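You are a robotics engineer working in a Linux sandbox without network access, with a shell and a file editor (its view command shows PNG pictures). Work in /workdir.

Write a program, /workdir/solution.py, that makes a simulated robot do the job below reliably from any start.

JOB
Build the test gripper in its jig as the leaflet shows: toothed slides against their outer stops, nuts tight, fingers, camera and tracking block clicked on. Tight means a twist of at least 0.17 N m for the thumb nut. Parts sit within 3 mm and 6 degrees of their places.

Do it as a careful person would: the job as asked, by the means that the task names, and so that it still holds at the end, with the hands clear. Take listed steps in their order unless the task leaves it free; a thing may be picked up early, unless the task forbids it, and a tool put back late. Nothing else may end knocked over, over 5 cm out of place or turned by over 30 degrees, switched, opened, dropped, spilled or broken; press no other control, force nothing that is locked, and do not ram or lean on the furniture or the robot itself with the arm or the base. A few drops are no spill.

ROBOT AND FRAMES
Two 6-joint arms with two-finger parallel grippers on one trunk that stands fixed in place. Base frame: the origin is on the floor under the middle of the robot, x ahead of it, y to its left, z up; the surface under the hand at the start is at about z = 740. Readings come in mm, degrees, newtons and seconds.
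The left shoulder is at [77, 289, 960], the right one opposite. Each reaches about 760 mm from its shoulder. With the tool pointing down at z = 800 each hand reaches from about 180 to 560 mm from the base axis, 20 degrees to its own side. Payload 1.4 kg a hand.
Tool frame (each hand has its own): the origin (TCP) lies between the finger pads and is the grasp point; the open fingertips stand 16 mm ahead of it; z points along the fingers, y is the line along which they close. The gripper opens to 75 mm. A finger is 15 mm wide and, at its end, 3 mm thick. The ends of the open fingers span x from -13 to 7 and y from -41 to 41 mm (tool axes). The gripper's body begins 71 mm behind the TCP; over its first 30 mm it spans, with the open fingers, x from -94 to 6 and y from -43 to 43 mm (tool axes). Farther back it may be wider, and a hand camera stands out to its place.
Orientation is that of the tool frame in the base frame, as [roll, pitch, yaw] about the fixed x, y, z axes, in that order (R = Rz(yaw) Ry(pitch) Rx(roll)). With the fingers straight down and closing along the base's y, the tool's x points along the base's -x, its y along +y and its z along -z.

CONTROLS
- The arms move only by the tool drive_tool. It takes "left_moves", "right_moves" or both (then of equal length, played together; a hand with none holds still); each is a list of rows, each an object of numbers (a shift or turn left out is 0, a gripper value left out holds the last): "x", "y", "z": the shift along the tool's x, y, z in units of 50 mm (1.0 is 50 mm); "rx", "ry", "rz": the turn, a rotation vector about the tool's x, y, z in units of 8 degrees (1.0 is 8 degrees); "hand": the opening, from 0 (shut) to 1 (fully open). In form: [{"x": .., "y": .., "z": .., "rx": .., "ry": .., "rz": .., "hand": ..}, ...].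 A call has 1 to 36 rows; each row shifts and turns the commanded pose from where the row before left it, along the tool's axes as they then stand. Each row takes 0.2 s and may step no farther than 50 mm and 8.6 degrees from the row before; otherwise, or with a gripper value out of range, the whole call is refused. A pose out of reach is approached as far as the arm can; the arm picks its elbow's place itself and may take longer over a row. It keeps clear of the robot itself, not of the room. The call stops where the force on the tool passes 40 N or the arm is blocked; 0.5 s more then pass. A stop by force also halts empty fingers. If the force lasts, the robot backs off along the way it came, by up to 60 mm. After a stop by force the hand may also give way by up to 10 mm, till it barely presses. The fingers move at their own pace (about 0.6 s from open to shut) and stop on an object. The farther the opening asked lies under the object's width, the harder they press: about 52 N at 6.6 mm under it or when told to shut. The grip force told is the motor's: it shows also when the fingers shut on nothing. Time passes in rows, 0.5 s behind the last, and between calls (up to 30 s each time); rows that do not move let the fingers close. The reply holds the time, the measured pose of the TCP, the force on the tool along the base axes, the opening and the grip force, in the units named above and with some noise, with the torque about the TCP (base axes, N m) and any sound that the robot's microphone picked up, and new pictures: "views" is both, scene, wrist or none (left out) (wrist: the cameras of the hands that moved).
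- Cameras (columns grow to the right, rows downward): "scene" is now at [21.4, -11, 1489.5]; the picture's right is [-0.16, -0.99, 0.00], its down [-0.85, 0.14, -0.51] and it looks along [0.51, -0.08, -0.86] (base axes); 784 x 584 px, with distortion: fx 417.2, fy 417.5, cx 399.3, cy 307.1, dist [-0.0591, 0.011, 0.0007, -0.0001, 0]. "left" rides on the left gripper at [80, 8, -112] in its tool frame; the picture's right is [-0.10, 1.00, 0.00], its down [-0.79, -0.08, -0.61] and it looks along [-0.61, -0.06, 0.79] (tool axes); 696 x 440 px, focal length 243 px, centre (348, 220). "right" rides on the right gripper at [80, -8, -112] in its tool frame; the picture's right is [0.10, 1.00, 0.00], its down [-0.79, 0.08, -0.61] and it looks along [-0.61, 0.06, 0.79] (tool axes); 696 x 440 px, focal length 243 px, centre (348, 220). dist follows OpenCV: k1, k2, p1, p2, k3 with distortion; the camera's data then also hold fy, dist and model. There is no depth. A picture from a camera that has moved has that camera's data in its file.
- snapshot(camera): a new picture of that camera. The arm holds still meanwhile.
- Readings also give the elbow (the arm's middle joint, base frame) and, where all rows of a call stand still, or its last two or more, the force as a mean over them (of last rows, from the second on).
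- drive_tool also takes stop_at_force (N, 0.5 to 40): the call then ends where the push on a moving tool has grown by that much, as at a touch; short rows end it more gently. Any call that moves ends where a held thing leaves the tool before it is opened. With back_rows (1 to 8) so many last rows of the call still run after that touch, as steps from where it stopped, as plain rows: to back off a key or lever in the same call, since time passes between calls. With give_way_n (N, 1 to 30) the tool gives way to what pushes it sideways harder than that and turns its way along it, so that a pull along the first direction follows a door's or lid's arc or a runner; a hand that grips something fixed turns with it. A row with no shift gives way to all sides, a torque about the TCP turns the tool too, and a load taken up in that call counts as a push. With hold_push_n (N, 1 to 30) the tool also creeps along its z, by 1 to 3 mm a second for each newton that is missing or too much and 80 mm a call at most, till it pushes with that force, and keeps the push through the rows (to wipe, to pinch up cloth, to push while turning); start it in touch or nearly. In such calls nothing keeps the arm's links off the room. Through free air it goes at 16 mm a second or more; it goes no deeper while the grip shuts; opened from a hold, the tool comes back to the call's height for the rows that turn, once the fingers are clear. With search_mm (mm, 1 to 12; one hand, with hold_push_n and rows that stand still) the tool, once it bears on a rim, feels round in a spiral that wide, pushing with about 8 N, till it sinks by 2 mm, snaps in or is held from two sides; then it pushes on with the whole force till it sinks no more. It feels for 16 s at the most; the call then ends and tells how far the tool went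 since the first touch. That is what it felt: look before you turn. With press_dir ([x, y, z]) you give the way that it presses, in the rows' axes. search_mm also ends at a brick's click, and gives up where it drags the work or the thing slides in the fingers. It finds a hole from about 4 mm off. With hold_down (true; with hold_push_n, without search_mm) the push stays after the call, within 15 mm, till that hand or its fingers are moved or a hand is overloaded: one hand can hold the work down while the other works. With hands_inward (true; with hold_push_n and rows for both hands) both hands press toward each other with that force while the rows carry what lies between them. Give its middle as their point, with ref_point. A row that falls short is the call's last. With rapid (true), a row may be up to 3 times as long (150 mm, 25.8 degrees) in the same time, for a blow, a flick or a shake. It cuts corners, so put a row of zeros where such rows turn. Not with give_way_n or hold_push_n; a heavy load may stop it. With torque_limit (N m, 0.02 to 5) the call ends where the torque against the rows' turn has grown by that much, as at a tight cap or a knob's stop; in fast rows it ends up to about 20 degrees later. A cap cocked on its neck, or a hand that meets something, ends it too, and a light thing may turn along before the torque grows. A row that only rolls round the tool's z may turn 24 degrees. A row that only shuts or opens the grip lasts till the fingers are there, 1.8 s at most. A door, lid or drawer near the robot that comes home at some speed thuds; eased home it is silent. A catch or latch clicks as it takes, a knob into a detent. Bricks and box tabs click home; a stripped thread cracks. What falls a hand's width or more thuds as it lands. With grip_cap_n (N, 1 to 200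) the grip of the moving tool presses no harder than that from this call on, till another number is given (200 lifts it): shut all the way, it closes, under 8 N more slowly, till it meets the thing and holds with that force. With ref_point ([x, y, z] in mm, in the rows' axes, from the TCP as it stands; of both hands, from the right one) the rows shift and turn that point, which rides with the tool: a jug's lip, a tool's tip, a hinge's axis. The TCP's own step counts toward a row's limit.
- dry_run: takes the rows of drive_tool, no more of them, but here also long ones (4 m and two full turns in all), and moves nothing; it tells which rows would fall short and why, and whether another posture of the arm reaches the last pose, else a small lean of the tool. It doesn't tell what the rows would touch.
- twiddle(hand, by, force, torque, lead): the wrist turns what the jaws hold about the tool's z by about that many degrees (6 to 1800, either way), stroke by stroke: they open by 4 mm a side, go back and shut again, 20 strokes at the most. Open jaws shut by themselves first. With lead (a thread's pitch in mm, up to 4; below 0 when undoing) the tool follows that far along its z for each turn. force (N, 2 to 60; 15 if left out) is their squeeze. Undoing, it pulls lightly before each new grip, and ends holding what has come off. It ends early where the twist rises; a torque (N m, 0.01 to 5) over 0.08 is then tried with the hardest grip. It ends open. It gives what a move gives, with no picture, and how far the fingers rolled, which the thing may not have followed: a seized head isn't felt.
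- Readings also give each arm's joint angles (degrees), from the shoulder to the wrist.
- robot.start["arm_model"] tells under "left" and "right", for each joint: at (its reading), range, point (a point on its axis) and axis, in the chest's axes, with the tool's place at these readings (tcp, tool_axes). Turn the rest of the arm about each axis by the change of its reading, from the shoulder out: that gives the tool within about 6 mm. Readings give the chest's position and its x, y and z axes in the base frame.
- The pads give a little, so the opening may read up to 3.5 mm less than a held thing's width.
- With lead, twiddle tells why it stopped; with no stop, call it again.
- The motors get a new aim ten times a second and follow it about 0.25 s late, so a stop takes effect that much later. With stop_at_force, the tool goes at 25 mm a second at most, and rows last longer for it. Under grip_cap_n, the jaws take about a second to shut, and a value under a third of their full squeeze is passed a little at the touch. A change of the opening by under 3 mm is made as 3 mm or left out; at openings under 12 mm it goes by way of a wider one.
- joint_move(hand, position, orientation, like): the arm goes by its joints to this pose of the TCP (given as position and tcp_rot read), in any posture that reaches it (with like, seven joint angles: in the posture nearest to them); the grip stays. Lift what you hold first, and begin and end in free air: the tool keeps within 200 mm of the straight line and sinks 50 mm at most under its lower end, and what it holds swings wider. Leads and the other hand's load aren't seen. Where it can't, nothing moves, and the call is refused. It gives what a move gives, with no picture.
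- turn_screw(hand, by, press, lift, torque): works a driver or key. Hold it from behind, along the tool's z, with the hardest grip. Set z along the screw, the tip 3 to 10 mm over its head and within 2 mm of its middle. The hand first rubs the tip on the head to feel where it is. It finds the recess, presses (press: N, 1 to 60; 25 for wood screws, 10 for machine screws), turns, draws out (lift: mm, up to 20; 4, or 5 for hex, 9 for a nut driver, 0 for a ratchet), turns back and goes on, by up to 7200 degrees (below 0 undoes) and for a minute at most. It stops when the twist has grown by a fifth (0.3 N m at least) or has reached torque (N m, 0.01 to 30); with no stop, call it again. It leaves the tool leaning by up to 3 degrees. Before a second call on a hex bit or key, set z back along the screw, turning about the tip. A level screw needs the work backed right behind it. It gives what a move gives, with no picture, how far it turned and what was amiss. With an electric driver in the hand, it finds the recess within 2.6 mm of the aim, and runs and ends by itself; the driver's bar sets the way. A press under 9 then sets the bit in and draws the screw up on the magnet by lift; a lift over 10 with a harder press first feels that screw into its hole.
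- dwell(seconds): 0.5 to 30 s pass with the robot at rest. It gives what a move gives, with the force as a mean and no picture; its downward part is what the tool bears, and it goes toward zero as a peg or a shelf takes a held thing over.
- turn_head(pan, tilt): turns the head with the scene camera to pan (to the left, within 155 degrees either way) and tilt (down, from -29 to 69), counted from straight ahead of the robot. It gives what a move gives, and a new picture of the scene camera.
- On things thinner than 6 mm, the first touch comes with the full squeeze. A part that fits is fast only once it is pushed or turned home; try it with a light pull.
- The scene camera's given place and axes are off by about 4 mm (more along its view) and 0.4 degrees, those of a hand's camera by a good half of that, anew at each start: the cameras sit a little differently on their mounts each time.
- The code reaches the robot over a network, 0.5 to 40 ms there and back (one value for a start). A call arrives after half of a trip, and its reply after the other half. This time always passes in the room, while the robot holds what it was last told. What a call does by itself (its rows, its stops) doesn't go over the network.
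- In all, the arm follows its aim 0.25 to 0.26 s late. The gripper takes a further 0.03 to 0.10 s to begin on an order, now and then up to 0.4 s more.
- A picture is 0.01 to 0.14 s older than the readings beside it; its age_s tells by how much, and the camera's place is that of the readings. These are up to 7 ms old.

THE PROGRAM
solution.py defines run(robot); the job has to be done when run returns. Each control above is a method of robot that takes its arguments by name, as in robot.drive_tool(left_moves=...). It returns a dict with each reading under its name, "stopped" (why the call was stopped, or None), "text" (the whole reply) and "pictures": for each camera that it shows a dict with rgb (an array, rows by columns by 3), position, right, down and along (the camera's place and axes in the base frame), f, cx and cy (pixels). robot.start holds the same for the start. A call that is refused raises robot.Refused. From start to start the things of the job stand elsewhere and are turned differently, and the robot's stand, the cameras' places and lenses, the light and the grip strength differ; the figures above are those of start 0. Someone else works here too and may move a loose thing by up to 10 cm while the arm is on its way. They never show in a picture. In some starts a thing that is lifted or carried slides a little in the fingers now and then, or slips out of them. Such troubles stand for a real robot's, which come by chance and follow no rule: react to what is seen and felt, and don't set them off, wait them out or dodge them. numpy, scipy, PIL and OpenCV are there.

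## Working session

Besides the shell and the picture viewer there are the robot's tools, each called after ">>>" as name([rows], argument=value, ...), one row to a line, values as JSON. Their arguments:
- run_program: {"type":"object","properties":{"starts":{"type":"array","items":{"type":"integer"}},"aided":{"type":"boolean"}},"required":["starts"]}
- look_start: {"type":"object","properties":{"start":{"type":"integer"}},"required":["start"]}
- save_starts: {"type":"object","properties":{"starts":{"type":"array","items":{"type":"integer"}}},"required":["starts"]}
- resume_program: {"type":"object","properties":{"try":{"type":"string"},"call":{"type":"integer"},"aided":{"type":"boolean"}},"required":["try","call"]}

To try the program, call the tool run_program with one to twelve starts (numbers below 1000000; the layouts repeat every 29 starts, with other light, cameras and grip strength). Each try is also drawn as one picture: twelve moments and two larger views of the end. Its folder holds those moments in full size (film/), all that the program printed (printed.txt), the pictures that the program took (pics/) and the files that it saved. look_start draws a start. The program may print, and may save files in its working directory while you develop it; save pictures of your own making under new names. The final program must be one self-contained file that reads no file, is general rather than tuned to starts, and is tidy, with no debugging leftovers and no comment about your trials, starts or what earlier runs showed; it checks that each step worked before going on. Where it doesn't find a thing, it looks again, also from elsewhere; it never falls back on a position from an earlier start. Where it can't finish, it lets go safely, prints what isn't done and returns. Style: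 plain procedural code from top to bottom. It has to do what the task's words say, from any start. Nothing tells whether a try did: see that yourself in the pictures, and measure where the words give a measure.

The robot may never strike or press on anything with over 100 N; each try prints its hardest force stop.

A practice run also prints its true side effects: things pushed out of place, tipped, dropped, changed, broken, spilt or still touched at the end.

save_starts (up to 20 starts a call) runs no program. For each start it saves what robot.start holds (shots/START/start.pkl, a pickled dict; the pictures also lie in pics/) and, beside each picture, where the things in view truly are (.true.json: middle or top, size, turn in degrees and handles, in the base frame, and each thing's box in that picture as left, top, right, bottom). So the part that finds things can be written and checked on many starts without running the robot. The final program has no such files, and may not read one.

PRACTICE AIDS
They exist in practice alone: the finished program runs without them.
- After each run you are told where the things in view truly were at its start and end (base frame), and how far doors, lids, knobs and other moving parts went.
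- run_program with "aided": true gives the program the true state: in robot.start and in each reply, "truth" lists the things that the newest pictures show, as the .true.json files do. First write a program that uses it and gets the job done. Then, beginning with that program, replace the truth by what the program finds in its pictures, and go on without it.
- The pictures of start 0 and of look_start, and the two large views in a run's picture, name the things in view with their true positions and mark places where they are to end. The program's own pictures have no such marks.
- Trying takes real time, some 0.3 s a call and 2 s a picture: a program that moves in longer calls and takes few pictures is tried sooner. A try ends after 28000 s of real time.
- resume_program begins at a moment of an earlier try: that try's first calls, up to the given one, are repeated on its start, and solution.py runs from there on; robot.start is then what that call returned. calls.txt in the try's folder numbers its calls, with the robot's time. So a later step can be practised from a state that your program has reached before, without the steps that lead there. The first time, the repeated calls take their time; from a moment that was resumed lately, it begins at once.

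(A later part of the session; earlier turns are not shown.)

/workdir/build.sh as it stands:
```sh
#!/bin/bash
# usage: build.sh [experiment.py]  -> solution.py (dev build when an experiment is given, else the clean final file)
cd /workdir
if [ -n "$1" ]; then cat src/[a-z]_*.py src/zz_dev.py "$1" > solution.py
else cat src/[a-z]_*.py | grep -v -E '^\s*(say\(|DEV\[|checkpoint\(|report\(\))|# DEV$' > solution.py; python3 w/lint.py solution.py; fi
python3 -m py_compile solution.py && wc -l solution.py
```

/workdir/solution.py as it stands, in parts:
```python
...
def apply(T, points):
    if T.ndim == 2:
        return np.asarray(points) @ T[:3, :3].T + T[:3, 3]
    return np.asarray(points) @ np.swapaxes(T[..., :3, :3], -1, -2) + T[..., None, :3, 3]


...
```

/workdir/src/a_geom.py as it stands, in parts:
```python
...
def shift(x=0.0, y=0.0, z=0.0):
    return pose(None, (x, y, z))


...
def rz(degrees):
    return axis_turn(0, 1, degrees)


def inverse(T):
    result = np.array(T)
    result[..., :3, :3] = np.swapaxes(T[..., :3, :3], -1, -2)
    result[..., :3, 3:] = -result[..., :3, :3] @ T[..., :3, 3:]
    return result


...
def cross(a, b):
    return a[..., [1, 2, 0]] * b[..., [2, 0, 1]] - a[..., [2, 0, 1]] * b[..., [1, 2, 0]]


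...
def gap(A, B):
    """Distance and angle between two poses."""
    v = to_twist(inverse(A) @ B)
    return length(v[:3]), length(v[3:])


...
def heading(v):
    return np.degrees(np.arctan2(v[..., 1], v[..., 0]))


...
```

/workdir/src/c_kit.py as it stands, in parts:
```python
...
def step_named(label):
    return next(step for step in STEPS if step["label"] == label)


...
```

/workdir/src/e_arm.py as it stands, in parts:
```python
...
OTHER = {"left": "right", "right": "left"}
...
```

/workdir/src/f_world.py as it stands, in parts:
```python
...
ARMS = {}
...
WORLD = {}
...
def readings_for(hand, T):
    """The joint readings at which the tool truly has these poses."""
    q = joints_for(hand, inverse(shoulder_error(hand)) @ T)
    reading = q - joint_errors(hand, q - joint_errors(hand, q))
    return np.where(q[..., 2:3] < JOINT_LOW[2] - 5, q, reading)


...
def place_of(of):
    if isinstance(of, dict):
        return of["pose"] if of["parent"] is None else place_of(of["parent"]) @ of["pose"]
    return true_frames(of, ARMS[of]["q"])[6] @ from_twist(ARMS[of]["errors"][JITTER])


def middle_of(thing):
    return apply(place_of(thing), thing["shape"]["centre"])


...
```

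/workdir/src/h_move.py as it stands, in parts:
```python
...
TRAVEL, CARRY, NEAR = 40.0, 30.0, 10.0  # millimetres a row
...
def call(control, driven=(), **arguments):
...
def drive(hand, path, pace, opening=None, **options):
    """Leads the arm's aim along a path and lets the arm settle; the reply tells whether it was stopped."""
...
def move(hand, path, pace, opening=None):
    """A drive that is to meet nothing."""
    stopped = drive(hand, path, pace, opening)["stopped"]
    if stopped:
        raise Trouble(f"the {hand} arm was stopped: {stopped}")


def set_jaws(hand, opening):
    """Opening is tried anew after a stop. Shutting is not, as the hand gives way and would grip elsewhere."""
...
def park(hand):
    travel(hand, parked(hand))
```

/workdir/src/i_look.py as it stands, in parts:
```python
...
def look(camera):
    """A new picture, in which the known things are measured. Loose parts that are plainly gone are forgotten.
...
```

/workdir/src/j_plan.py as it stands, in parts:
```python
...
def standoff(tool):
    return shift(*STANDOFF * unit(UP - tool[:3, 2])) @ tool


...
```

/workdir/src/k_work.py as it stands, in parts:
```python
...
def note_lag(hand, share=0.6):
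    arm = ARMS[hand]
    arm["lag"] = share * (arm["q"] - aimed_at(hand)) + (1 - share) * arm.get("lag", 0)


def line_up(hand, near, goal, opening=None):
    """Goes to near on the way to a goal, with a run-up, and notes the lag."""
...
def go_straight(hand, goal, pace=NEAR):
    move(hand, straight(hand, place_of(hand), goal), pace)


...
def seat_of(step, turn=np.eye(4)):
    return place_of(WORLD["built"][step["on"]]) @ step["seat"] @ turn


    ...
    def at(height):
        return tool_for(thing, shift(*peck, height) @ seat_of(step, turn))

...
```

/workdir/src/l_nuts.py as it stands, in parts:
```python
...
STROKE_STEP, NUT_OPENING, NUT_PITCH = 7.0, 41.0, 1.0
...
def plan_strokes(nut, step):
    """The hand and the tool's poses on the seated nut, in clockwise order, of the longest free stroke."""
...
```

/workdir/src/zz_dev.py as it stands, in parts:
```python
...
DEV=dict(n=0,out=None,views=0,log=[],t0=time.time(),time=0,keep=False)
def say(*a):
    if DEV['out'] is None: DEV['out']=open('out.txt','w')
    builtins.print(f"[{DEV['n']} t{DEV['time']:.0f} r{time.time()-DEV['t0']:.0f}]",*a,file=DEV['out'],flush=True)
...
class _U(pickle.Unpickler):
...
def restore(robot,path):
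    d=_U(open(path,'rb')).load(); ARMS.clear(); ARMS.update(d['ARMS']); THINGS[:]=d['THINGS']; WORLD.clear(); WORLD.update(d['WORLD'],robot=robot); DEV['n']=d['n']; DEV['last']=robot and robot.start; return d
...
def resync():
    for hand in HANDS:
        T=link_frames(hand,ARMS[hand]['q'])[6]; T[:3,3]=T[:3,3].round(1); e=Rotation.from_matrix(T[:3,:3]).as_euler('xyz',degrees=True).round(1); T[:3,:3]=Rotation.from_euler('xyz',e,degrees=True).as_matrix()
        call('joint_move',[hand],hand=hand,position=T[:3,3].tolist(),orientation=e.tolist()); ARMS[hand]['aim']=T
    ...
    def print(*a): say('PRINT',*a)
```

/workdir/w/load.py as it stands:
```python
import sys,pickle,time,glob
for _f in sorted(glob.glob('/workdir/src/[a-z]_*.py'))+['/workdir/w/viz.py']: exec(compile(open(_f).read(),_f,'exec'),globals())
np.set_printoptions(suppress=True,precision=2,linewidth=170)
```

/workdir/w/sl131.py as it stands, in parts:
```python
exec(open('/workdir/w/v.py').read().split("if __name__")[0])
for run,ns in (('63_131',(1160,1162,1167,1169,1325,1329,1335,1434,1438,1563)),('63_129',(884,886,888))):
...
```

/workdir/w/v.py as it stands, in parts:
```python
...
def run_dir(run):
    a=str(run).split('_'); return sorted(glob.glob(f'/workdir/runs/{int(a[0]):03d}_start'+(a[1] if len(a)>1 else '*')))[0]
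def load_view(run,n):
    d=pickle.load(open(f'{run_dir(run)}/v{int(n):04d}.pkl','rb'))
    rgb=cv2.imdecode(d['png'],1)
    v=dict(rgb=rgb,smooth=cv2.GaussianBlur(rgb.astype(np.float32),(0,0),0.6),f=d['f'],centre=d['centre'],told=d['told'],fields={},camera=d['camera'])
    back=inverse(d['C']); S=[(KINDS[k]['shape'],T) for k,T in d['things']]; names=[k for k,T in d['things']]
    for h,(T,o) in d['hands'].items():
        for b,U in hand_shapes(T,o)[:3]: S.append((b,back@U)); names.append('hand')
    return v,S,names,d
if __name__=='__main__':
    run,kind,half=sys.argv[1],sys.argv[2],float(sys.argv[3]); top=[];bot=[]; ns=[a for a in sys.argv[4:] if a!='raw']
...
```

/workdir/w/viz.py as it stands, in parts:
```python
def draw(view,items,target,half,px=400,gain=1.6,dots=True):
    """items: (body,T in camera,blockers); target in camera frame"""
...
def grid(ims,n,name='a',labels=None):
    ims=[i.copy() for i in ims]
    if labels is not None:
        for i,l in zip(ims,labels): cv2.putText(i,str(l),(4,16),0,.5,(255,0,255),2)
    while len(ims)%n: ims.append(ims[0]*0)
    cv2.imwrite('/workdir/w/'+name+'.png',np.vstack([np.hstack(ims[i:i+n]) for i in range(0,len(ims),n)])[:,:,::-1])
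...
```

```bash
cd /workdir && cat > x/tq.py <<'E'
def nut_angles(hand):
    r=call('snapshot',camera='scene')
    t=r.get('truth') or []
    if isinstance(t,dict): t=t.get('things',t)
    if not DEV.get('shown'): DEV['shown']=1; say(str(t)[:600])
    out=[]
    for x in (t if isinstance(t,list) else []):
        if 'nut' in str(x.get('name','')): out.append({k:v for k,v in x.items() if k in('middle','turn','turned','turn_deg')})
    r=call('snapshot',camera=hand); t=r.get('truth') or []
    for x in (t if isinstance(t,list) else []):
        if 'nut' in str(x.get('name','')): out.append({k:v for k,v in x.items() if k not in('box','size','name')})
    return out[-2:]
def run(robot):
    try:
        t=robot.start['time']
        restore(robot,'/workdir/runs/069_start133/ck_s9.pkl' if t>1500 else '/workdir/runs/069_start141/ck_s9.pkl'); resync()
        for label in ('far thumb nut','near thumb nut'):
            nut,step=WORLD['built'][label],step_named(label)
            hand,tools=plan_strokes(nut,step); park(OTHER[hand]); arm=ARMS[hand]
            first=seat_of(step,tools[0]); line_up(hand,shift(z=10)@first,first,NUT_OPENING); look(hand)
            say(label,nut_angles(hand))
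            for shut,limit,pace in ((0,0.1,6),(1,0.1,6),(1,0.17,6),(1,0.25,6),(1,0.35,6),(1,0.5,6),(1,0.35,40),(1,0.5,40)):
                seat=seat_of(step)
                move(hand,[readings_for(hand,seat@tools[0])-arm['lag']],NEAR); note_lag(hand,0.4)
                if shut: set_jaws(hand,0)
                reply=drive(hand,readings_for(hand,seat@tools[:8] if pace<10 else seat@tools),pace,torque_limit=limit)
                turned=np.argmin([gap(seat@tool,place_of(hand))[1] for tool in tools])
                say('TEST',shut,limit,pace,'stopped' if reply['stopped'] else 'free',turned,reply[hand+'_wrist_torque'],reply[hand+'_grasp_force'])
                set_jaws(hand,NUT_OPENING)
                move(hand,readings_for(hand,shift(z=10)@seat@tools[turned::-1])-arm['lag'],TRAVEL)
                say('   ',nut_angles(hand))
            go_straight(hand,standoff(place_of(hand))); park(hand)
    except Exception: say(traceback.format_exc())
E
./build.sh x/tq.py
```

```text
2981 solution.py
```

>>> resume_program(try="069_start133", call=819, aided=true)

```text
start 133: the program ran to its end; ended at 1779 s after 139 calls; force stops 0; side effects: none; picture: runs/071_start133/film.png
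truly, at the start (base frame, mm): servo motor middle [349.0, 367.0, 766.0], turned 45.0 degrees; driver card middle [565.0, -214.0, 762.0], turned -90.0 degrees; guide deck middle [369.0, 119.0, 752.0], turned -77.0 degrees; brass pinion middle [397.0, 235.0, 749.0], turned -133.0 degrees; toothed slide middle [371.0, -127.0, 753.0], turned 56.0 degrees; toothed slide middle [301.0, -265.0, 753.0], turned -94.0 degrees; slotted cover middle [630.0, -2.0, 748.0], turned -74.0 degrees; rubber fingertip middle [355.0, -268.0, 749.0], turned -97.0 degrees; rubber fingertip middle [636.0, -432.0, 749.0], turned -49.0 degrees; thumb nut middle [277.0, -37.0, 748.0], turned -28.0 degrees; gripper finger middle [612.0, -119.0, 748.0], turned 180.0 degrees; thumb nut middle [391.0, -5.0, 748.0], turned -94.0 degrees; gripper finger middle [609.0, -283.0, 751.0], turned -41.0 degrees; wrist camera middle [437.0, -302.0, 752.0], turned -33.0 degrees; tracking block middle [480.0, 176.0, 752.0], turned 78.0 degrees; gripper housing middle [495.0, -20.0, 779.0], turned -90.0 degrees
truly, at the end (base frame, mm): servo motor middle [495.0, -30.0, 776.0], turned -91.0 degrees; driver card middle [495.0, 6.0, 767.0], turned -90.0 degrees; guide deck middle [495.0, -20.0, 786.0], turned -90.0 degrees; brass pinion middle [495.0, -20.0, 800.0], turned -90.0 degrees; toothed slide middle [503.0, -3.0, 804.0], turned 90.0 degrees; toothed slide middle [486.0, -36.0, 804.0], turned -91.0 degrees; slotted cover middle [495.0, -20.0, 807.0], turned -91.0 degrees; rubber fingertip middle [355.0, -268.0, 749.0], turned -97.0 degrees; rubber fingertip middle [636.0, -432.0, 749.0], turned -49.0 degrees; thumb nut middle [533.0, -21.0, 812.0], turned 173.0 degrees; gripper finger middle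 [612.0, -119.0, 748.0], turned 180.0 degrees; thumb nut middle [457.0, -20.0, 812.0], turned -162.0 degrees; gripper finger middle [609.0, -283.0, 751.0], turned -41.0 degrees; wrist camera middle [437.0, -302.0, 752.0], turned -33.0 degrees; tracking block middle [480.0, 176.0, 752.0], turned 78.0 degrees; tennis ball middle [498.0, 357.0, 777.0], turned -124.0 degrees
```

```bash
cd /workdir && grep -v -E "TEXT|look" runs/071_start133/out.txt | cut -c1-330; grep TEXT runs/071_start133/out.txt | head -3 | cut -c1-400
```

```text
[825 t1544 r789] [{'name': 'servo motor', 'centre': [495.0, -30.0, 776.0], 'size': [40.0, 22.0, 53.0], 'yaw': -91.0, 'tilt': 0, 'foot_top_z': [750.0, 803.0]}, {'name': 'driver card', 'centre': [495.0, 6.0, 767.0], 'size': [8.0, 40.0, 35.0], 'yaw': -90.0, 'tilt': 0, 'foot_top_z': [750.0, 785.0]}, {'name': 'guide deck', 'centre': 
[826 t1544 r789] far thumb nut [{'centre': [533.0, -20.0, 812.0], 'yaw': 175.0, 'tilt': 0, 'foot_top_z': [804.0, 820.0]}, {'centre': [457.0, -20.0, 812.0], 'yaw': -153.0, 'tilt': 0, 'foot_top_z': [804.0, 820.0]}]
[829 t1554 r794] TEST 0 0.1 6 free 7 [0.01, 0.01, 0.0] 0.0
[833 t1558 r796]     [{'centre': [533.0, -20.0, 812.0], 'yaw': 175.0, 'tilt': 0, 'foot_top_z': [804.0, 820.0]}, {'centre': [457.0, -20.0, 812.0], 'yaw': -152.0, 'tilt': 0, 'foot_top_z': [804.0, 820.0]}]
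[837 t1569 r810] TEST 1 0.1 6 free 7 [0.01, 0.01, 0.19] 56.2
[841 t1572 r812]     [{'centre': [533.0, -21.0, 812.0], 'yaw': 174.0, 'tilt': 0, 'foot_top_z': [804.0, 820.0]}, {'centre': [457.0, -20.0, 812.0], 'yaw': -152.0, 'tilt': 0, 'foot_top_z': [804.0, 820.0]}]
[845 t1584 r824] TEST 1 0.17 6 free 7 [0.12, 0.03, 0.23] 55.6
[849 t1587 r826]     [{'centre': [533.0, -21.0, 812.0], 'yaw': 174.0, 'tilt': 0, 'foot_top_z': [804.0, 820.0]}, {'centre': [457.0, -20.0, 812.0], 'yaw': -152.0, 'tilt': 0, 'foot_top_z': [804.0, 820.0]}]
[853 t1598 r838] TEST 1 0.25 6 free 7 [0.13, 0.06, 0.28] 56.2
[857 t1602 r840]     [{'centre': [533.0, -21.0, 812.0], 'yaw': 174.0, 'tilt': 0, 'foot_top_z': [804.0, 820.0]}, {'centre': [457.0, -20.0, 812.0], 'yaw': -152.0, 'tilt': 0, 'foot_top_z': [804.0, 820.0]}]
[861 t1613 r853] TEST 1 0.35 6 free 7 [0.14, 0.07, 0.27] 56.1
[865 t1616 r856]     [{'centre': [533.0, -20.0, 812.0], 'yaw': 173.0, 'tilt': 0, 'foot_top_z': [804.0, 820.0]}, {'centre': [457.0, -20.0, 812.0], 'yaw': -152.0, 'tilt': 0, 'foot_top_z': [804.0, 820.0]}]
[869 t1628 r871] TEST 1 0.5 6 free 7 [0.01, 0.07, 0.33] 55.8
[873 t1632 r873]     [{'centre': [533.0, -20.0, 812.0], 'yaw': 173.0, 'tilt': 0, 'foot_top_z': [804.0, 820.0]}, {'centre': [457.0, -20.0, 812.0], 'yaw': -152.0, 'tilt': 0, 'foot_top_z': [804.0, 820.0]}]
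[876 t1638 r880] TEST 1 0.35 40 free 11 [0.29, -0.13, 0.24] 56.0
[880 t1643 r883]     [{'centre': [533.0, -20.0, 812.0], 'yaw': 173.0, 'tilt': 0, 'foot_top_z': [804.0, 820.0]}, {'centre': [457.0, -20.0, 812.0], 'yaw': -152.0, 'tilt': 0, 'foot_top_z': [804.0, 820.0]}]
[883 t1649 r890] TEST 1 0.5 40 free 11 [0.16, -0.08, 0.18] 55.7
[887 t1654 r892]     [{'centre': [533.0, -20.0, 812.0], 'yaw': 173.0, 'tilt': 0, 'foot_top_z': [804.0, 820.0]}, {'centre': [457.0, -20.0, 812.0], 'yaw': -152.0, 'tilt': 0, 'foot_top_z': [804.0, 820.0]}]
[894 t1666 r897] near thumb nut [{'centre': [533.0, -20.0, 812.0], 'yaw': 173.0, 'tilt': 0, 'foot_top_z': [804.0, 820.0]}, {'centre': [457.0, -20.0, 812.0], 'yaw': -152.0, 'tilt': 0, 'foot_top_z': [804.0, 820.0]}]
[897 t1676 r899] TEST 0 0.1 6 free 7 [-0.02, -0.01, 0.04] 0.1
[901 t1679 r901]     [{'centre': [533.0, -20.0, 812.0], 'yaw': 173.0, 'tilt': 0, 'foot_top_z': [804.0, 820.0]}, {'centre': [457.0, -20.0, 812.0], 'yaw': -152.0, 'tilt': 0, 'foot_top_z': [804.0, 820.0]}]
[905 t1696 r921] TEST 1 0.1 6 free 7 [0.08, 0.04, 0.28] 56.4
[909 t1699 r923]     [{'centre': [533.0, -21.0, 812.0], 'yaw': 173.0, 'tilt': 0, 'foot_top_z': [804.0, 820.0]}, {'centre': [457.0, -20.0, 812.0], 'yaw': -155.0, 'tilt': 0, 'foot_top_z': [804.0, 820.0]}]
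[913 t1708 r934] TEST 1 0.17 6 stopped 2 [0.1, 0.06, 0.03] 56.3
[917 t1711 r936]     [{'centre': [533.0, -20.0, 812.0], 'yaw': 173.0, 'tilt': 0, 'foot_top_z': [804.0, 820.0]}, {'centre': [457.0, -20.0, 812.0], 'yaw': -156.0, 'tilt': 0, 'foot_top_z': [804.0, 820.0]}]
[921 t1716 r942] TEST 1 0.25 6 stopped 0 [0.06, 0.01, 0.06] 55.9
[925 t1718 r944]     [{'centre': [533.0, -20.0, 812.0], 'yaw': 173.0, 'tilt': 0, 'foot_top_z': [804.0, 820.0]}, {'centre': [457.0, -20.0, 812.0], 'yaw': -156.0, 'tilt': 0, 'foot_top_z': [804.0, 820.0]}]
[929 t1728 r955] TEST 1 0.35 6 stopped 2 [0.09, 0.08, 0.02] 56.4
[933 t1730 r957]     [{'centre': [533.0, -20.0, 812.0], 'yaw': 173.0, 'tilt': 0, 'foot_top_z': [804.0, 820.0]}, {'centre': [457.0, -20.0, 812.0], 'yaw': -156.0, 'tilt': 0, 'foot_top_z': [804.0, 820.0]}]
[937 t1745 r973] TEST 1 0.5 6 free 7 [0.01, 0.0, 0.35] 55.8
[941 t1749 r975]     [{'centre': [533.0, -20.0, 812.0], 'yaw': 173.0, 'tilt': 0, 'foot_top_z': [804.0, 820.0]}, {'centre': [457.0, -20.0, 812.0], 'yaw': -160.0, 'tilt': 0, 'foot_top_z': [804.0, 820.0]}]
[945 t1754 r981] TEST 1 0.35 40 stopped 4 [0.01, -0.08, -0.04] 56.6
[949 t1757 r983]     [{'centre': [533.0, -20.0, 812.0], 'yaw': 174.0, 'tilt': 0, 'foot_top_z': [804.0, 820.0]}, {'centre': [457.0, -20.0, 812.0], 'yaw': -159.0, 'tilt': 0, 'foot_top_z': [804.0, 820.0]}]
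[952 t1766 r994] TEST 1 0.5 40 free 17 [-0.04, 0.04, 0.45] 55.8
[956 t1772 r996]     [{'centre': [533.0, -21.0, 812.0], 'yaw': 173.0, 'tilt': 0, 'foot_top_z': [804.0, 820.0]}, {'centre': [457.0, -20.0, 812.0], 'yaw': -162.0, 'tilt': 0, 'foot_top_z': [804.0, 820.0]}]
[912 t1708 r933]   TEXT stopped in row 16 (right hand): the torque grew by the amount asked; the commanded pose is now the measured one ['stopped in row 16 (right hand): the torque grew by the amount asked; the commanded pose is now the measured one']
[920 t1715 r941]   TEXT stopped in row 4 (right hand): the torque grew by the amount asked; the commanded pose is now the measured one ['stopped in row 4 (right hand): the torque grew by the amount asked; the commanded pose is now the measured one']
[928 t1727 r954]   TEXT stopped in row 17 (right hand): the torque grew by the amount asked; the commanded pose is now the measured one ['stopped in row 17 (right hand): the torque grew by the amount asked; the commanded pose is now the measured one']
```

```bash
cd /workdir && cat > x/tq2.py <<'E'
def yaw_of(nut,hand):
    r=call('snapshot',camera=hand); c=middle_of(nut)
    t=[x for x in r.get('truth') or [] if 'nut' in x['name'] and abs(x['centre'][0]-c[0])<20]
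    if not t:
        r=call('snapshot',camera='scene'); t=[x for x in r.get('truth') or [] if 'nut' in x['name'] and abs(x['centre'][0]-c[0])<20]
    return t and t[0]['yaw']
def run(robot):
    try:
        t=robot.start['time']
        restore(robot,'/workdir/runs/069_start133/ck_s9.pkl' if t>1500 else '/workdir/runs/069_start141/ck_s9.pkl'); resync()
        for label in ('far thumb nut','near thumb nut'):
            nut,step=WORLD['built'][label],step_named(label)
            hand,tools=plan_strokes(nut,step); park(OTHER[hand]); arm=ARMS[hand]
            seat=seat_of(step); at=lambda a: readings_for(hand,seat@rz(-a)@tools[0])
            first=seat@rz(-60)@tools[0]; line_up(hand,shift(z=10)@first,first,NUT_OPENING); look(hand)
            say(label,yaw_of(nut,hand))
            move(hand,[at(60)-arm['lag']],NEAR); set_jaws(hand,0)
            for a in list(range(57,44,-3))+[35,25,15,5,0]+[10,20,30]+list(range(33,76,3)):
                r=drive(hand,[at(a)],NEAR)
                tq=np.array(r[hand+'_wrist_torque']); F=np.array(r[hand+'_ft_force']); arm_=(place_of(hand)[:3,3]-seat[:3,3])/1000
                say('T',a,'hand',round(-heading((inverse(seat)@place_of(hand)@inverse(tools[0]))[:3,0]),1),'yaw',yaw_of(nut,hand),'tq',tq[2],'axis',round((tq+np.cross(arm_,F))[2],2),F,r[hand+'_grip_width'])
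            set_jaws(hand,NUT_OPENING); go_straight(hand,standoff(place_of(hand))); park(hand)
    except Exception: say(traceback.format_exc())
E
./build.sh x/tq2.py
```

```text
2971 solution.py
```

>>> resume_program(try="069_start133", call=819, aided=true)

```text
start 133: the program ran to its end; ended at 1646 s after 132 calls; force stops 0; side effects: none; picture: runs/072_start133/film.png
truly, at the start (base frame, mm): servo motor middle [349.0, 367.0, 766.0], turned 45.0 degrees; driver card middle [565.0, -214.0, 762.0], turned -90.0 degrees; guide deck middle [369.0, 119.0, 752.0], turned -77.0 degrees; brass pinion middle [397.0, 235.0, 749.0], turned -133.0 degrees; toothed slide middle [371.0, -127.0, 753.0], turned 56.0 degrees; toothed slide middle [301.0, -265.0, 753.0], turned -94.0 degrees; slotted cover middle [630.0, -2.0, 748.0], turned -74.0 degrees; rubber fingertip middle [355.0, -268.0, 749.0], turned -97.0 degrees; rubber fingertip middle [636.0, -432.0, 749.0], turned -49.0 degrees; thumb nut middle [277.0, -37.0, 748.0], turned -28.0 degrees; gripper finger middle [612.0, -119.0, 748.0], turned 180.0 degrees; thumb nut middle [391.0, -5.0, 748.0], turned -94.0 degrees; gripper finger middle [609.0, -283.0, 751.0], turned -41.0 degrees; wrist camera middle [437.0, -302.0, 752.0], turned -33.0 degrees; tracking block middle [480.0, 176.0, 752.0], turned 78.0 degrees; gripper housing middle [495.0, -20.0, 779.0], turned -90.0 degrees
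truly, at the end (base frame, mm): guide deck middle [495.0, -20.0, 786.0], turned -90.0 degrees; toothed slide middle [503.0, -3.0, 804.0], turned 90.0 degrees; toothed slide middle [487.0, -37.0, 804.0], turned -90.0 degrees; slotted cover middle [495.0, -20.0, 807.0], turned -91.0 degrees; rubber fingertip middle [355.0, -268.0, 749.0], turned -97.0 degrees; rubber fingertip middle [636.0, -432.0, 749.0], turned -49.0 degrees; thumb nut middle [533.0, -21.0, 812.0], turned 176.0 degrees; gripper finger middle [612.0, -119.0, 748.0], turned 180.0 degrees; thumb nut middle [457.0, -20.0, 812.0], turned -145.0 degrees; gripper finger middle [609.0, -283.0, 751.0], turned -41.0 degrees; wrist camera middle [437.0, -302.0, 752.0], turned -33.0 degrees; tracking block middle [480.0, 176.0, 752.0], turned 78.0 degrees; tennis ball middle [498.0, 357.0, 777.0], turned -124.0 degrees; small grey dish middle [498.0, 357.0, 750.0], turned -124.0 degrees
```

```bash
cd /workdir && grep -v -E "look" runs/072_start133/out.txt | cut -d']' -f2- | cut -c1-150
```

```text
 far thumb nut 175.0
 T 57 hand 58.3 yaw 176.0 tq -0.12 axis -0.13 [0.3 1.6 2.1] 23.5
 T 54 hand 55.7 yaw 176.0 tq -0.13 axis -0.13 [-0.1  0.1  1.3] 23.5
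 T 51 hand 53.3 yaw 176.0 tq -0.2 axis -0.21 [0.  0.9 2.1] 23.5
 T 48 hand 50.2 yaw 176.0 tq -0.22 axis -0.22 [1.2 1.  0.8] 23.5
 T 45 hand 47.1 yaw 176.0 tq -0.21 axis -0.21 [-0.2 -0.2 -0.1] 23.2
 T 35 hand 36.6 yaw 177.0 tq -0.17 axis -0.17 [0.1 0.6 0.6] 23.5
 T 25 hand 27.7 yaw 177.0 tq -0.31 axis -0.31 [ 0.   0.9 -1.1] 23.5
 T 15 hand 16.7 yaw 177.0 tq -0.12 axis -0.12 [ 0.1 -0.3  0. ] 23.5
 T 5 hand 7.4 yaw 178.0 tq -0.21 axis -0.22 [-1.7 -0.1 -0.2] 23.5
 T 0 hand 2.1 yaw 178.0 tq -0.22 axis -0.22 [-0.7 -0.1 -1.2] 23.5
 T 10 hand 8.2 yaw 177.0 tq 0.2 axis 0.21 [-0.2 -2.   1.5] 23.5
 T 20 hand 17.9 yaw 177.0 tq 0.34 axis 0.34 [-0.4 -0.8  0.7] 23.8
 T 30 hand 28.9 yaw 177.0 tq 0.16 axis 0.17 [ 0.4 -0.8 -1. ] 23.5
 T 33 hand 31.5 yaw 177.0 tq 0.14 axis 0.15 [-0.3 -1.4 -0.5] 23.5
 T 36 hand 34.5 yaw 177.0 tq 0.37 axis 0.38 [ 0.3 -1.3  0.8] 23.5
 T 39 hand 37.1 yaw 177.0 tq 0.3 axis 0.3 [ 0.  -0.5 -1.1] 23.5
 T 42 hand 40.0 yaw 176.0 tq 0.29 axis 0.31 [-0.8 -2.4  0. ] 23.2
 T 45 hand 43.2 yaw 176.0 tq 0.27 axis 0.27 [ 0.2 -0.3  0.7] 23.2
 T 48 hand 46.1 yaw 176.0 tq 0.21 axis 0.22 [-0.4 -1.7 -1. ] 23.2
 T 51 hand 49.3 yaw 176.0 tq 0.21 axis 0.22 [-0.5 -1.3 -0.3] 23.5
 T 54 hand 52.5 yaw 176.0 tq 0.18 axis 0.19 [-0.3 -0.7  0.2] 23.5
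 T 57 hand 55.4 yaw 176.0 tq 0.28 axis 0.3 [ 0.  -1.7 -1. ] 23.5
 T 60 hand 57.7 yaw 176.0 tq 0.36 axis 0.36 [ 2.3 -0.2 -0.5] 23.5
 T 63 hand 61.0 yaw 176.0 tq 0.37 axis 0.41 [-5.3 -5.1 -0.2] 23.5
 T 66 hand 63.8 yaw 176.0 tq 0.32 axis 0.32 [ 0.  -0.4 -1.1] 23.5
 T 69 hand 67.3 yaw 176.0 tq 0.3 axis 0.32 [-1.1 -1.3  0.1] 23.8
 T 72 hand 70.3 yaw 176.0 tq 0.24 axis 0.27 [-1.3 -2.4  1.1] 23.8
 T 75 hand 73.8 yaw 176.0 tq 0.12 axis 0.13 [ 0.2 -0.9 -0.8] 23.5
 near thumb nut -153.0
 T 57 hand 58.7 yaw -151.0 tq -0.09 axis -0.09 [ 0.4 -0.2  0.4] 23.2
 T 54 hand 55.8 yaw -151.0 tq -0.16 axis -0.16 [0.4 1.3 0.7] 23.5
 T 51 hand 53.5 yaw -151.0 tq -0.28 axis -0.28 [-1.6  0.4  0.3] 23.5
 T 48 hand 50.9 yaw -150.0 tq -0.28 axis -0.29 [ 3.7  2.5 -1.2] 23.5
 T 45 hand 48.2 yaw -148.0 tq -0.36 axis -0.36 [-0.8  0.  -0.9] 23.5
 T 35 hand 37.8 yaw -138.0 tq -0.27 axis -0.27 [-0.6  0.9 -0.5] 23.5
 T 25 hand 27.1 yaw -127.0 tq -0.19 axis -0.19 [0.9 1.1 1. ] 23.5
 T 15 hand 16.7 yaw -117.0 tq -0.07 axis -0.07 [-2.1 -1.4  1.2] 23.5
 T 5 hand 5.9 yaw -106.0 tq -0.04 axis -0.04 [-1.7 -0.5 -0.8] 23.5
 T 0 hand 0.7 yaw -101.0 tq -0.03 axis -0.03 [-1.2 -0.2 -0.6] 23.5
 T 10 hand 9.1 yaw -109.0 tq 0.05 axis 0.05 [ 1.6 -0.3 -1.5] 23.5
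 T 20 hand 18.6 yaw -117.0 tq 0.07 axis 0.07 [1.9 0.1 0.1] 23.5
 T 30 hand 27.9 yaw -124.0 tq 0.19 axis 0.19 [ 0.9 -1.2 -0.9] 23.5
 T 33 hand 30.6 yaw -126.0 tq 0.18 axis 0.18 [ 1.5 -0.8 -1.4] 23.5
 T 36 hand 33.8 yaw -129.0 tq 0.21 axis 0.21 [ 0.6 -1.2  0. ] 23.5
 T 39 hand 36.8 yaw -132.0 tq 0.26 axis 0.26 [1.8 0.1 0.7] 23.5
 T 42 hand 39.4 yaw -134.0 tq 0.38 axis 0.38 [ 1.6  0.6 -1.2] 23.5
 T 45 hand 42.5 yaw -136.0 tq 0.23 axis 0.23 [ 3.4  2.2 -0.4] 23.5
 T 48 hand 45.1 yaw -139.0 tq 0.27 axis 0.27 [-1.9 -2.4  0.7] 23.5
 T 51 hand 48.2 yaw -141.0 tq 0.3 axis 0.3 [ 1.1 -0.5  0.2] 23.5
 T 54 hand 51.6 yaw -141.0 tq 0.27 axis 0.27 [-0.9 -1.6  0. ] 23.2
 T 57 hand 54.6 yaw -142.0 tq 0.25 axis 0.25 [2.7 0.2 2.4] 23.5
 T 60 hand 58.1 yaw -142.0 tq 0.16 axis 0.16 [-0.5 -1.3 -0.4] 23.5
 T 63 hand 61.3 yaw -142.0 tq 0.19 axis 0.19 [ 0.1 -2.  -0.1] 23.2
 T 66 hand 64.3 yaw -142.0 tq 0.16 axis 0.16 [ 0.3 -2.2  0.5] 23.2
 T 69 hand 66.8 yaw -143.0 tq 0.27 axis 0.28 [-2.  -2.9 -0.2] 23.5
 T 72 hand 69.1 yaw -143.0 tq 0.28 axis 0.28 [2.1 0.8 0.6] 23.5
 T 75 hand 72.0 yaw -145.0 tq 0.34 axis 0.34 [ 0.8 -0.9  0.3] 23.5
```

>>> resume_program(try="069_start141", call=777, aided=true)

```text
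start 141: the program ran to its end; ended at 1464 s after 62 calls; force stops 0; side effects: gr nut0 is still touched; picture: runs/073_start141/film.png
truly, at the start (base frame, mm): servo motor middle [544.0, 228.0, 766.0], turned -154.0 degrees; driver card middle [665.0, -264.0, 762.0], turned -90.0 degrees; guide deck middle [445.0, 82.0, 752.0], turned -29.0 degrees; brass pinion middle [473.0, 239.0, 749.0], turned 48.0 degrees; toothed slide middle [546.0, -246.0, 753.0], turned 22.0 degrees; toothed slide middle [487.0, -446.0, 753.0], turned -35.0 degrees; slotted cover middle [714.0, 235.0, 748.0], turned 96.0 degrees; rubber fingertip middle [475.0, -216.0, 749.0], turned 73.0 degrees; rubber fingertip middle [595.0, -378.0, 749.0], turned -162.0 degrees; thumb nut middle [485.0, -164.0, 748.0], turned -85.0 degrees; gripper finger middle [732.0, -208.0, 748.0], turned 112.0 degrees; thumb nut middle [412.0, -109.0, 748.0], turned 54.0 degrees; gripper finger middle [562.0, -452.0, 748.0], turned 32.0 degrees; wrist camera middle [584.0, -305.0, 752.0], turned -136.0 degrees; tracking block middle [721.0, -85.0, 752.0], turned -126.0 degrees; tennis ball middle [490.0, 371.0, 777.0], turned -109.0 degrees
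truly, at the end (base frame, mm): servo motor middle [594.0, -80.0, 777.0], turned -91.0 degrees; guide deck middle [595.0, -70.0, 787.0], turned -91.0 degrees; brass pinion middle [594.0, -70.0, 800.0], turned 0.0 degrees; toothed slide middle [602.0, -53.0, 804.0], turned 89.0 degrees; toothed slide middle [586.0, -87.0, 804.0], turned -91.0 degrees; slotted cover middle [594.0, -70.0, 807.0], turned 89.0 degrees; rubber fingertip middle [475.0, -216.0, 749.0], turned 73.0 degrees; rubber fingertip middle [595.0, -378.0, 749.0], turned -162.0 degrees; thumb nut middle [632.0, -71.0, 813.0], turned -75.0 degrees; gripper finger middle [732.0, -208.0, 748.0], turned 112.0 degrees; thumb nut middle [556.0, -70.0, 812.0], turned 62.0 degrees; gripper finger middle [562.0, -452.0, 748.0], turned 32.0 degrees; wrist camera middle [584.0, -305.0, 752.0], turned -136.0 degrees; gripper housing middle [595.0, -70.0, 779.0], turned -91.0 degrees; gripper leaflet middle [905.0, -43.0, 873.0], turned -85.0 degrees; tennis ball middle [490.0, 371.0, 777.0], turned -109.0 degrees
```

```bash
cd /workdir && grep -v -E "look" runs/073_start141/out.txt | cut -d']' -f2- | sed -E 's/ axis.*//' | cut -c1-150 | paste - - - 
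```

```text
 far thumb nut -81.0	 T 57 hand 58.0 yaw -80.0 tq -0.07	 T 54 hand 55.0 yaw -80.0 tq -0.14
 T 51 hand 52.4 yaw -80.0 tq -0.1	 T 48 hand 49.3 yaw -79.0 tq -0.16	 T 45 hand 46.5 yaw -79.0 tq -0.21
 T 35 hand 36.6 yaw -71.0 tq -0.15	 T 25 hand 26.5 yaw -61.0 tq -0.11	 T 15 hand 15.9 yaw -50.0 tq -0.05
 T 5 hand 5.8 yaw -40.0 tq -0.12	 T 0 hand 1.0 yaw -35.0 tq -0.09	 T 10 hand 9.1 yaw -42.0 tq 0.12
 T 20 hand 18.6 yaw -50.0 tq 0.16	 T 30 hand 27.8 yaw -57.0 tq 0.2	 T 33 hand 31.0 yaw -59.0 tq 0.14
 T 36 hand 33.9 yaw -62.0 tq 0.18	 T 39 hand 37.2 yaw -64.0 tq 0.18	 T 42 hand 39.7 yaw -67.0 tq 0.25
 T 45 hand 42.9 yaw -69.0 tq 0.25	 T 48 hand 45.9 yaw -71.0 tq 0.27	 T 51 hand 48.7 yaw -73.0 tq 0.25
 T 54 hand 52.2 yaw -74.0 tq 0.28	 T 57 hand 55.3 yaw -74.0 tq 0.25	 T 60 hand 58.6 yaw -74.0 tq 0.31
 T 63 hand 61.5 yaw -74.0 tq 0.32	 T 66 hand 64.7 yaw -74.0 tq 0.23	 T 69 hand 67.7 yaw -75.0 tq 0.21
 T 72 hand 70.8 yaw -75.0 tq 0.26	 Traceback (most recent call last):	  File "solution.py", line 2967, in run
,NEAR)	  File "solution.py", line 1584, in drive	    raise Trouble(f"the {hand} arm can't reach as far as it should")
<run_path>.Trouble: the right arm can't reach as far as it should		
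```

```bash
cd /workdir && cat > w/tw2.py <<'E'
import re,glob,sys,numpy as np
rows=[]
for d in sorted(sum((glob.glob(f'/workdir/runs/{r}_start*') for r in ('058','060','061','069')),[])):
    seqs=[];F=[]
    for l in open(d+'/out.txt'):
        if '  strokes' in l: seqs.append((l.split('strokes')[1].split()[:3],[]))
        elif m:=re.search(r'stroke (\d+) \[.*?, .*?, (.*?)\]',l): seqs[-1][1].append(float(m.group(2)))
        elif m:=re.search(r'width \S+ \S+ (\S+)',l): F.append(float(m.group(1)))
    if len(seqs)!=3: continue
    for name,h,s in (('far',seqs[0][0],seqs[0][1]+seqs[2][1]),('near',seqs[1][0],seqs[1][1])):
        s=np.array(s); base=np.median(s[:14]); i=np.argmax(s>0.145); p=s[i:]
        rows.append((round(p.mean()-base,3),d[-12:],name,h[2][:4],'base',round(base,3),'n',len(p),'max',p.max(),'F',np.median(F)))
rows.sort()
for r in rows[:14]: print(*r)
print(len(rows),np.percentile([r[0] for r in rows],[0,10,50,90,100]),np.percentile([r[-1] for r in rows],[0,10,50,90,100]))
print(sorted((r[7],r[0],r[1],r[2]) for r in rows)[:12])
E
python3 w/tw2.py
```

```text
0.089 /060_start93 near 9.99 base 0.035 n 10 max 0.42 F 57.9
0.132 069_start133 far 40.0 base 0.04 n 36 max 0.29 F 56.0
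0.151 /058_start49 far 40.0 base 0.035 n 20 max 0.33 F 53.0
0.152 /060_start87 far 40.0 base 0.04 n 24 max 0.26 F 52.0
0.16 069_start139 far 29.9 base 0.035 n 20 max 0.3 F 54.0
0.16 069_start141 near 49.9 base 0.02 n 13 max 0.31 F 52.1
0.163 061_start107 far 40.0 base 0.045 n 16 max 0.4 F 53.2
0.167 069_start141 far 60.0 base 0.035 n 14 max 0.25 F 52.1
0.171 069_start137 far 40.0 base 0.03 n 20 max 0.34 F 50.0
0.173 061_start110 far 40.0 base 0.03 n 19 max 0.27 F 53.849999999999994
0.176 061_start101 near 40.0 base 0.035 n 9 max 0.31 F 51.9
0.178 061_start101 far 40.0 base 0.03 n 16 max 0.31 F 51.9
0.179 069_start135 near 49.9 base 0.005 n 7 max 0.26 F 54.0
0.18 061_start100 far 40.0 base 0.04 n 9 max 0.33 F 54.0
94 [0.089  0.1739 0.244  0.3312 0.45  ] [49.85 51.93 54.9  59.17 60.  ]
[(1, np.float64(0.375), '/058_start62', 'near'), (1, np.float64(0.38), '/058_start50', 'near'), (1, np.float64(0.405), '061_start102', 'near'), (1, np.float64(0.45), '/060_start89', 'near'), (2, np.float64(0.31), '069_start144', 'near'), (3, np.float64(0.223), '/058_start61', 'near'), (3, np.float64(0.237), '061_start109', 'near'), (3, np.float64(0.255), '069_start142', 'near'), (3, np.float64(0.257), '/058_start55', 'near'), (3, np.float64(0.263), '061_start103', 'near'), (3, np.float64(0.272), '069_start138', 'near'), (3, np.float64(0.273), '069_start139', 'near')]
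```

```bash
cd /workdir && ./build.sh >/dev/null && md5sum solution.py && python3 - <<'E'
exec(open('/workdir/w/v.py').read().split("if __name__")[0])
import re
tiles=[];labels=[]
def best_views(kind,tag,runs,half,sides,frame):
    best={}
    for run in runs:
        ns=[int(m.group(1)) for l in open(run_dir(run)+'/out.txt') if (m:=re.match(r'\[(\d+) .*look (left|right).* '+tag+r'(\d+)',l)) and int(m.group(3))>50]
        for n in ns[:14] if kind=='card' else ns[-6:]:
            try: v,S,names,d=load_view(run,n)
            except Exception: continue
            if frame not in names or kind not in names: continue
            H=S[names.index(frame)][1]; b,T=S[names.index(kind)]; c=apply(T,b['centre'])
            if c[2]<40 or abs(c[0]/c[2])>1.1 or abs(c[1]/c[2])>0.75: continue
            if kind=='card' and np.linalg.norm((inverse(H)@T)[:3,3]-[-55.3,0,5])>60: continue
            eye=H[:3,:3].T@(-c); dist=np.linalg.norm(eye)
            for name,nrm in sides:
                best.setdefault(name,[]).append((eye@nrm/dist/dist,run,n))
    for name,l in best.items():
        seen=set()
        for s,run,n in sorted(l,reverse=True):
            if run in seen: continue
            seen.add(run); v,S,names,d=load_view(run,n); b,T=S[names.index(kind)]
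            tiles.append(draw(v,[],apply(T,b['centre']),half,250,dots=False)); labels.append(f'{run[3:]} {name} {n}')
            if len(seen)==3: break
runs=[f'69_{i}' for i in range(133,145)]
best_views('card','card',runs,30,(('L',[-1,0,0]),('R',[1,0,0])),'rack')
best_views('tip','tip',runs,22,(('L',[-1,0,0]),('R',[1,0,0])),'housing')
grid(tiles[:12],6,'a',labels[:12])
E
```

```text
4b377aa2208820607026fd8a6c577432  solution.py
```

View /workdir/w/a.png

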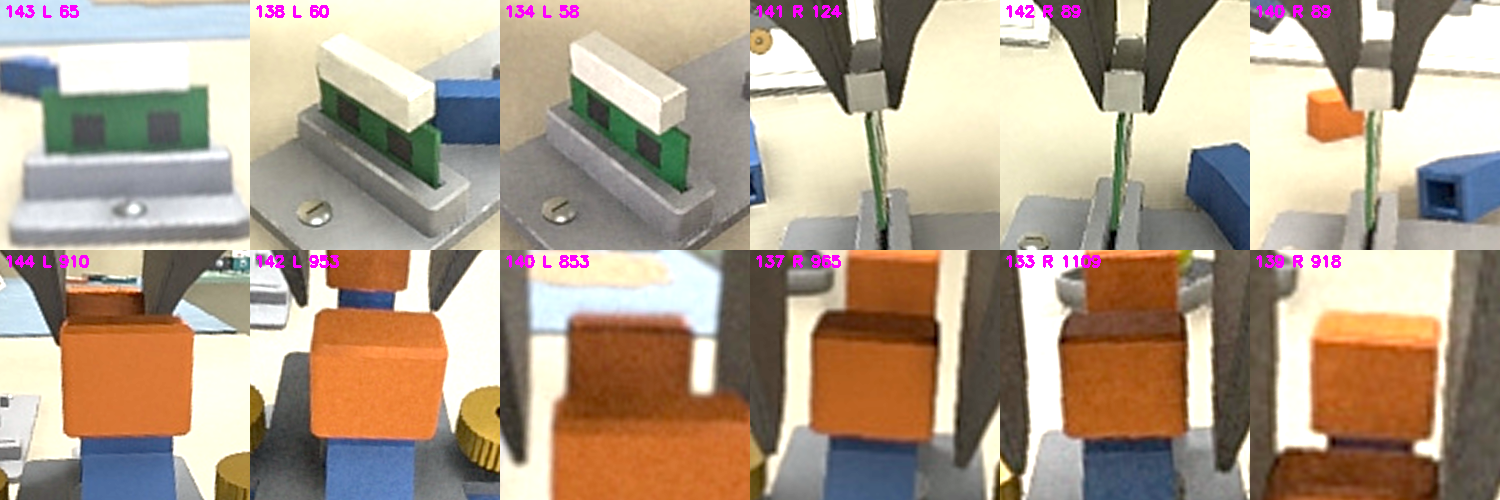

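```bash
cd /workdir; python3 - <<'E'
exec(open('/workdir/w/v.py').read().split("if __name__")[0])
import re
tiles=[];labels=[];best=[];turned=[]
runs=[f'{int(d.split("/")[-1][:3])}_{d.split("start")[-1]}' for r in('058','060','061','069') for d in sorted(glob.glob(f'/workdir/runs/{r}_start*'))]
for run in runs:
    lines=open(run_dir(run)+'/out.txt').read().split('\n')
    end=next((i for i,l in enumerate(lines) if 'CHECKPOINT s3' in l),len(lines))
    ns=[int(m.group(1)) for l in lines[:end] if (m:=re.match(r'\[(\d+) .*look (left|right)',l))]
    first=None;last=None
    for n in ns:
        try: d=pickle.load(open(f'{run_dir(run)}/v{n:04d}.pkl','rb'))
        except Exception: continue
        th=dict(d['things'])
        if 'card' not in th or 'rack' not in th: continue
        T=th['card']; sign=np.sign((inverse(th['rack'])@T)[0,0])
        if first is None: first=sign
        last=sign
        c=apply(T,np.array([0,0,17.]))
        inrack=np.linalg.norm((inverse(th['rack'])@T)[:3,3]-[-55.3,0,5])<5
        if c[2]<40 or abs(c[0]/c[2])>1.3 or abs(c[1]/c[2])>0.85: continue
        eye=T[:3,:3].T@(-c); dist=np.linalg.norm(eye)
        if 'housing' in th and np.linalg.norm((inverse(th['housing'])@T)[:3,3]-[-26.3,0,10])<12: continue
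        best.append((first*eye[0]/dist/dist,run,n))
    turned.append((run,int(first*last)))
print([r for r,s in turned if s<0],len(turned))
seen=set()
for s,run,n in sorted(best,reverse=True):
    if run in seen: continue
    seen.add(run); v,S,names,d=load_view(run,n); b,T=S[names.index('card')]
    tiles.append(draw(v,[],apply(T,b['centre']),30,250,dots=False)); labels.append(f'{run[3:]} {n}')
    if len(seen)==6: break
grid(tiles,6,'a',labels)
E
```

```text
[] 48
```

View /workdir/w/a.png

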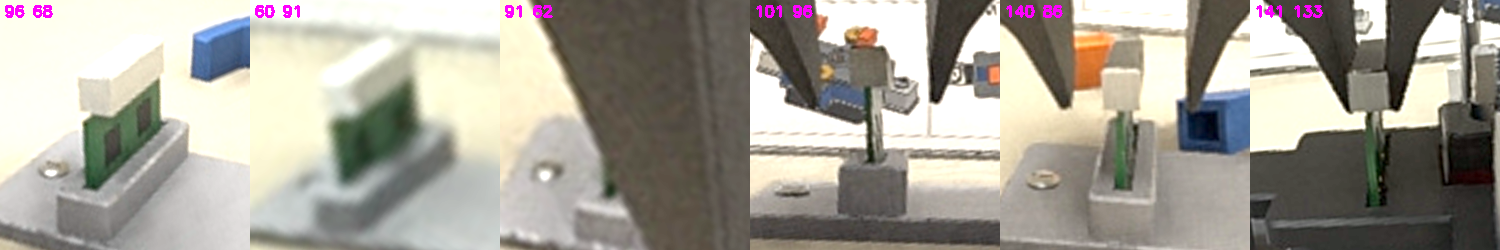

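```bash
cd /workdir; cmp solution.py old/final_070.py && echo same
```

```text
same
```

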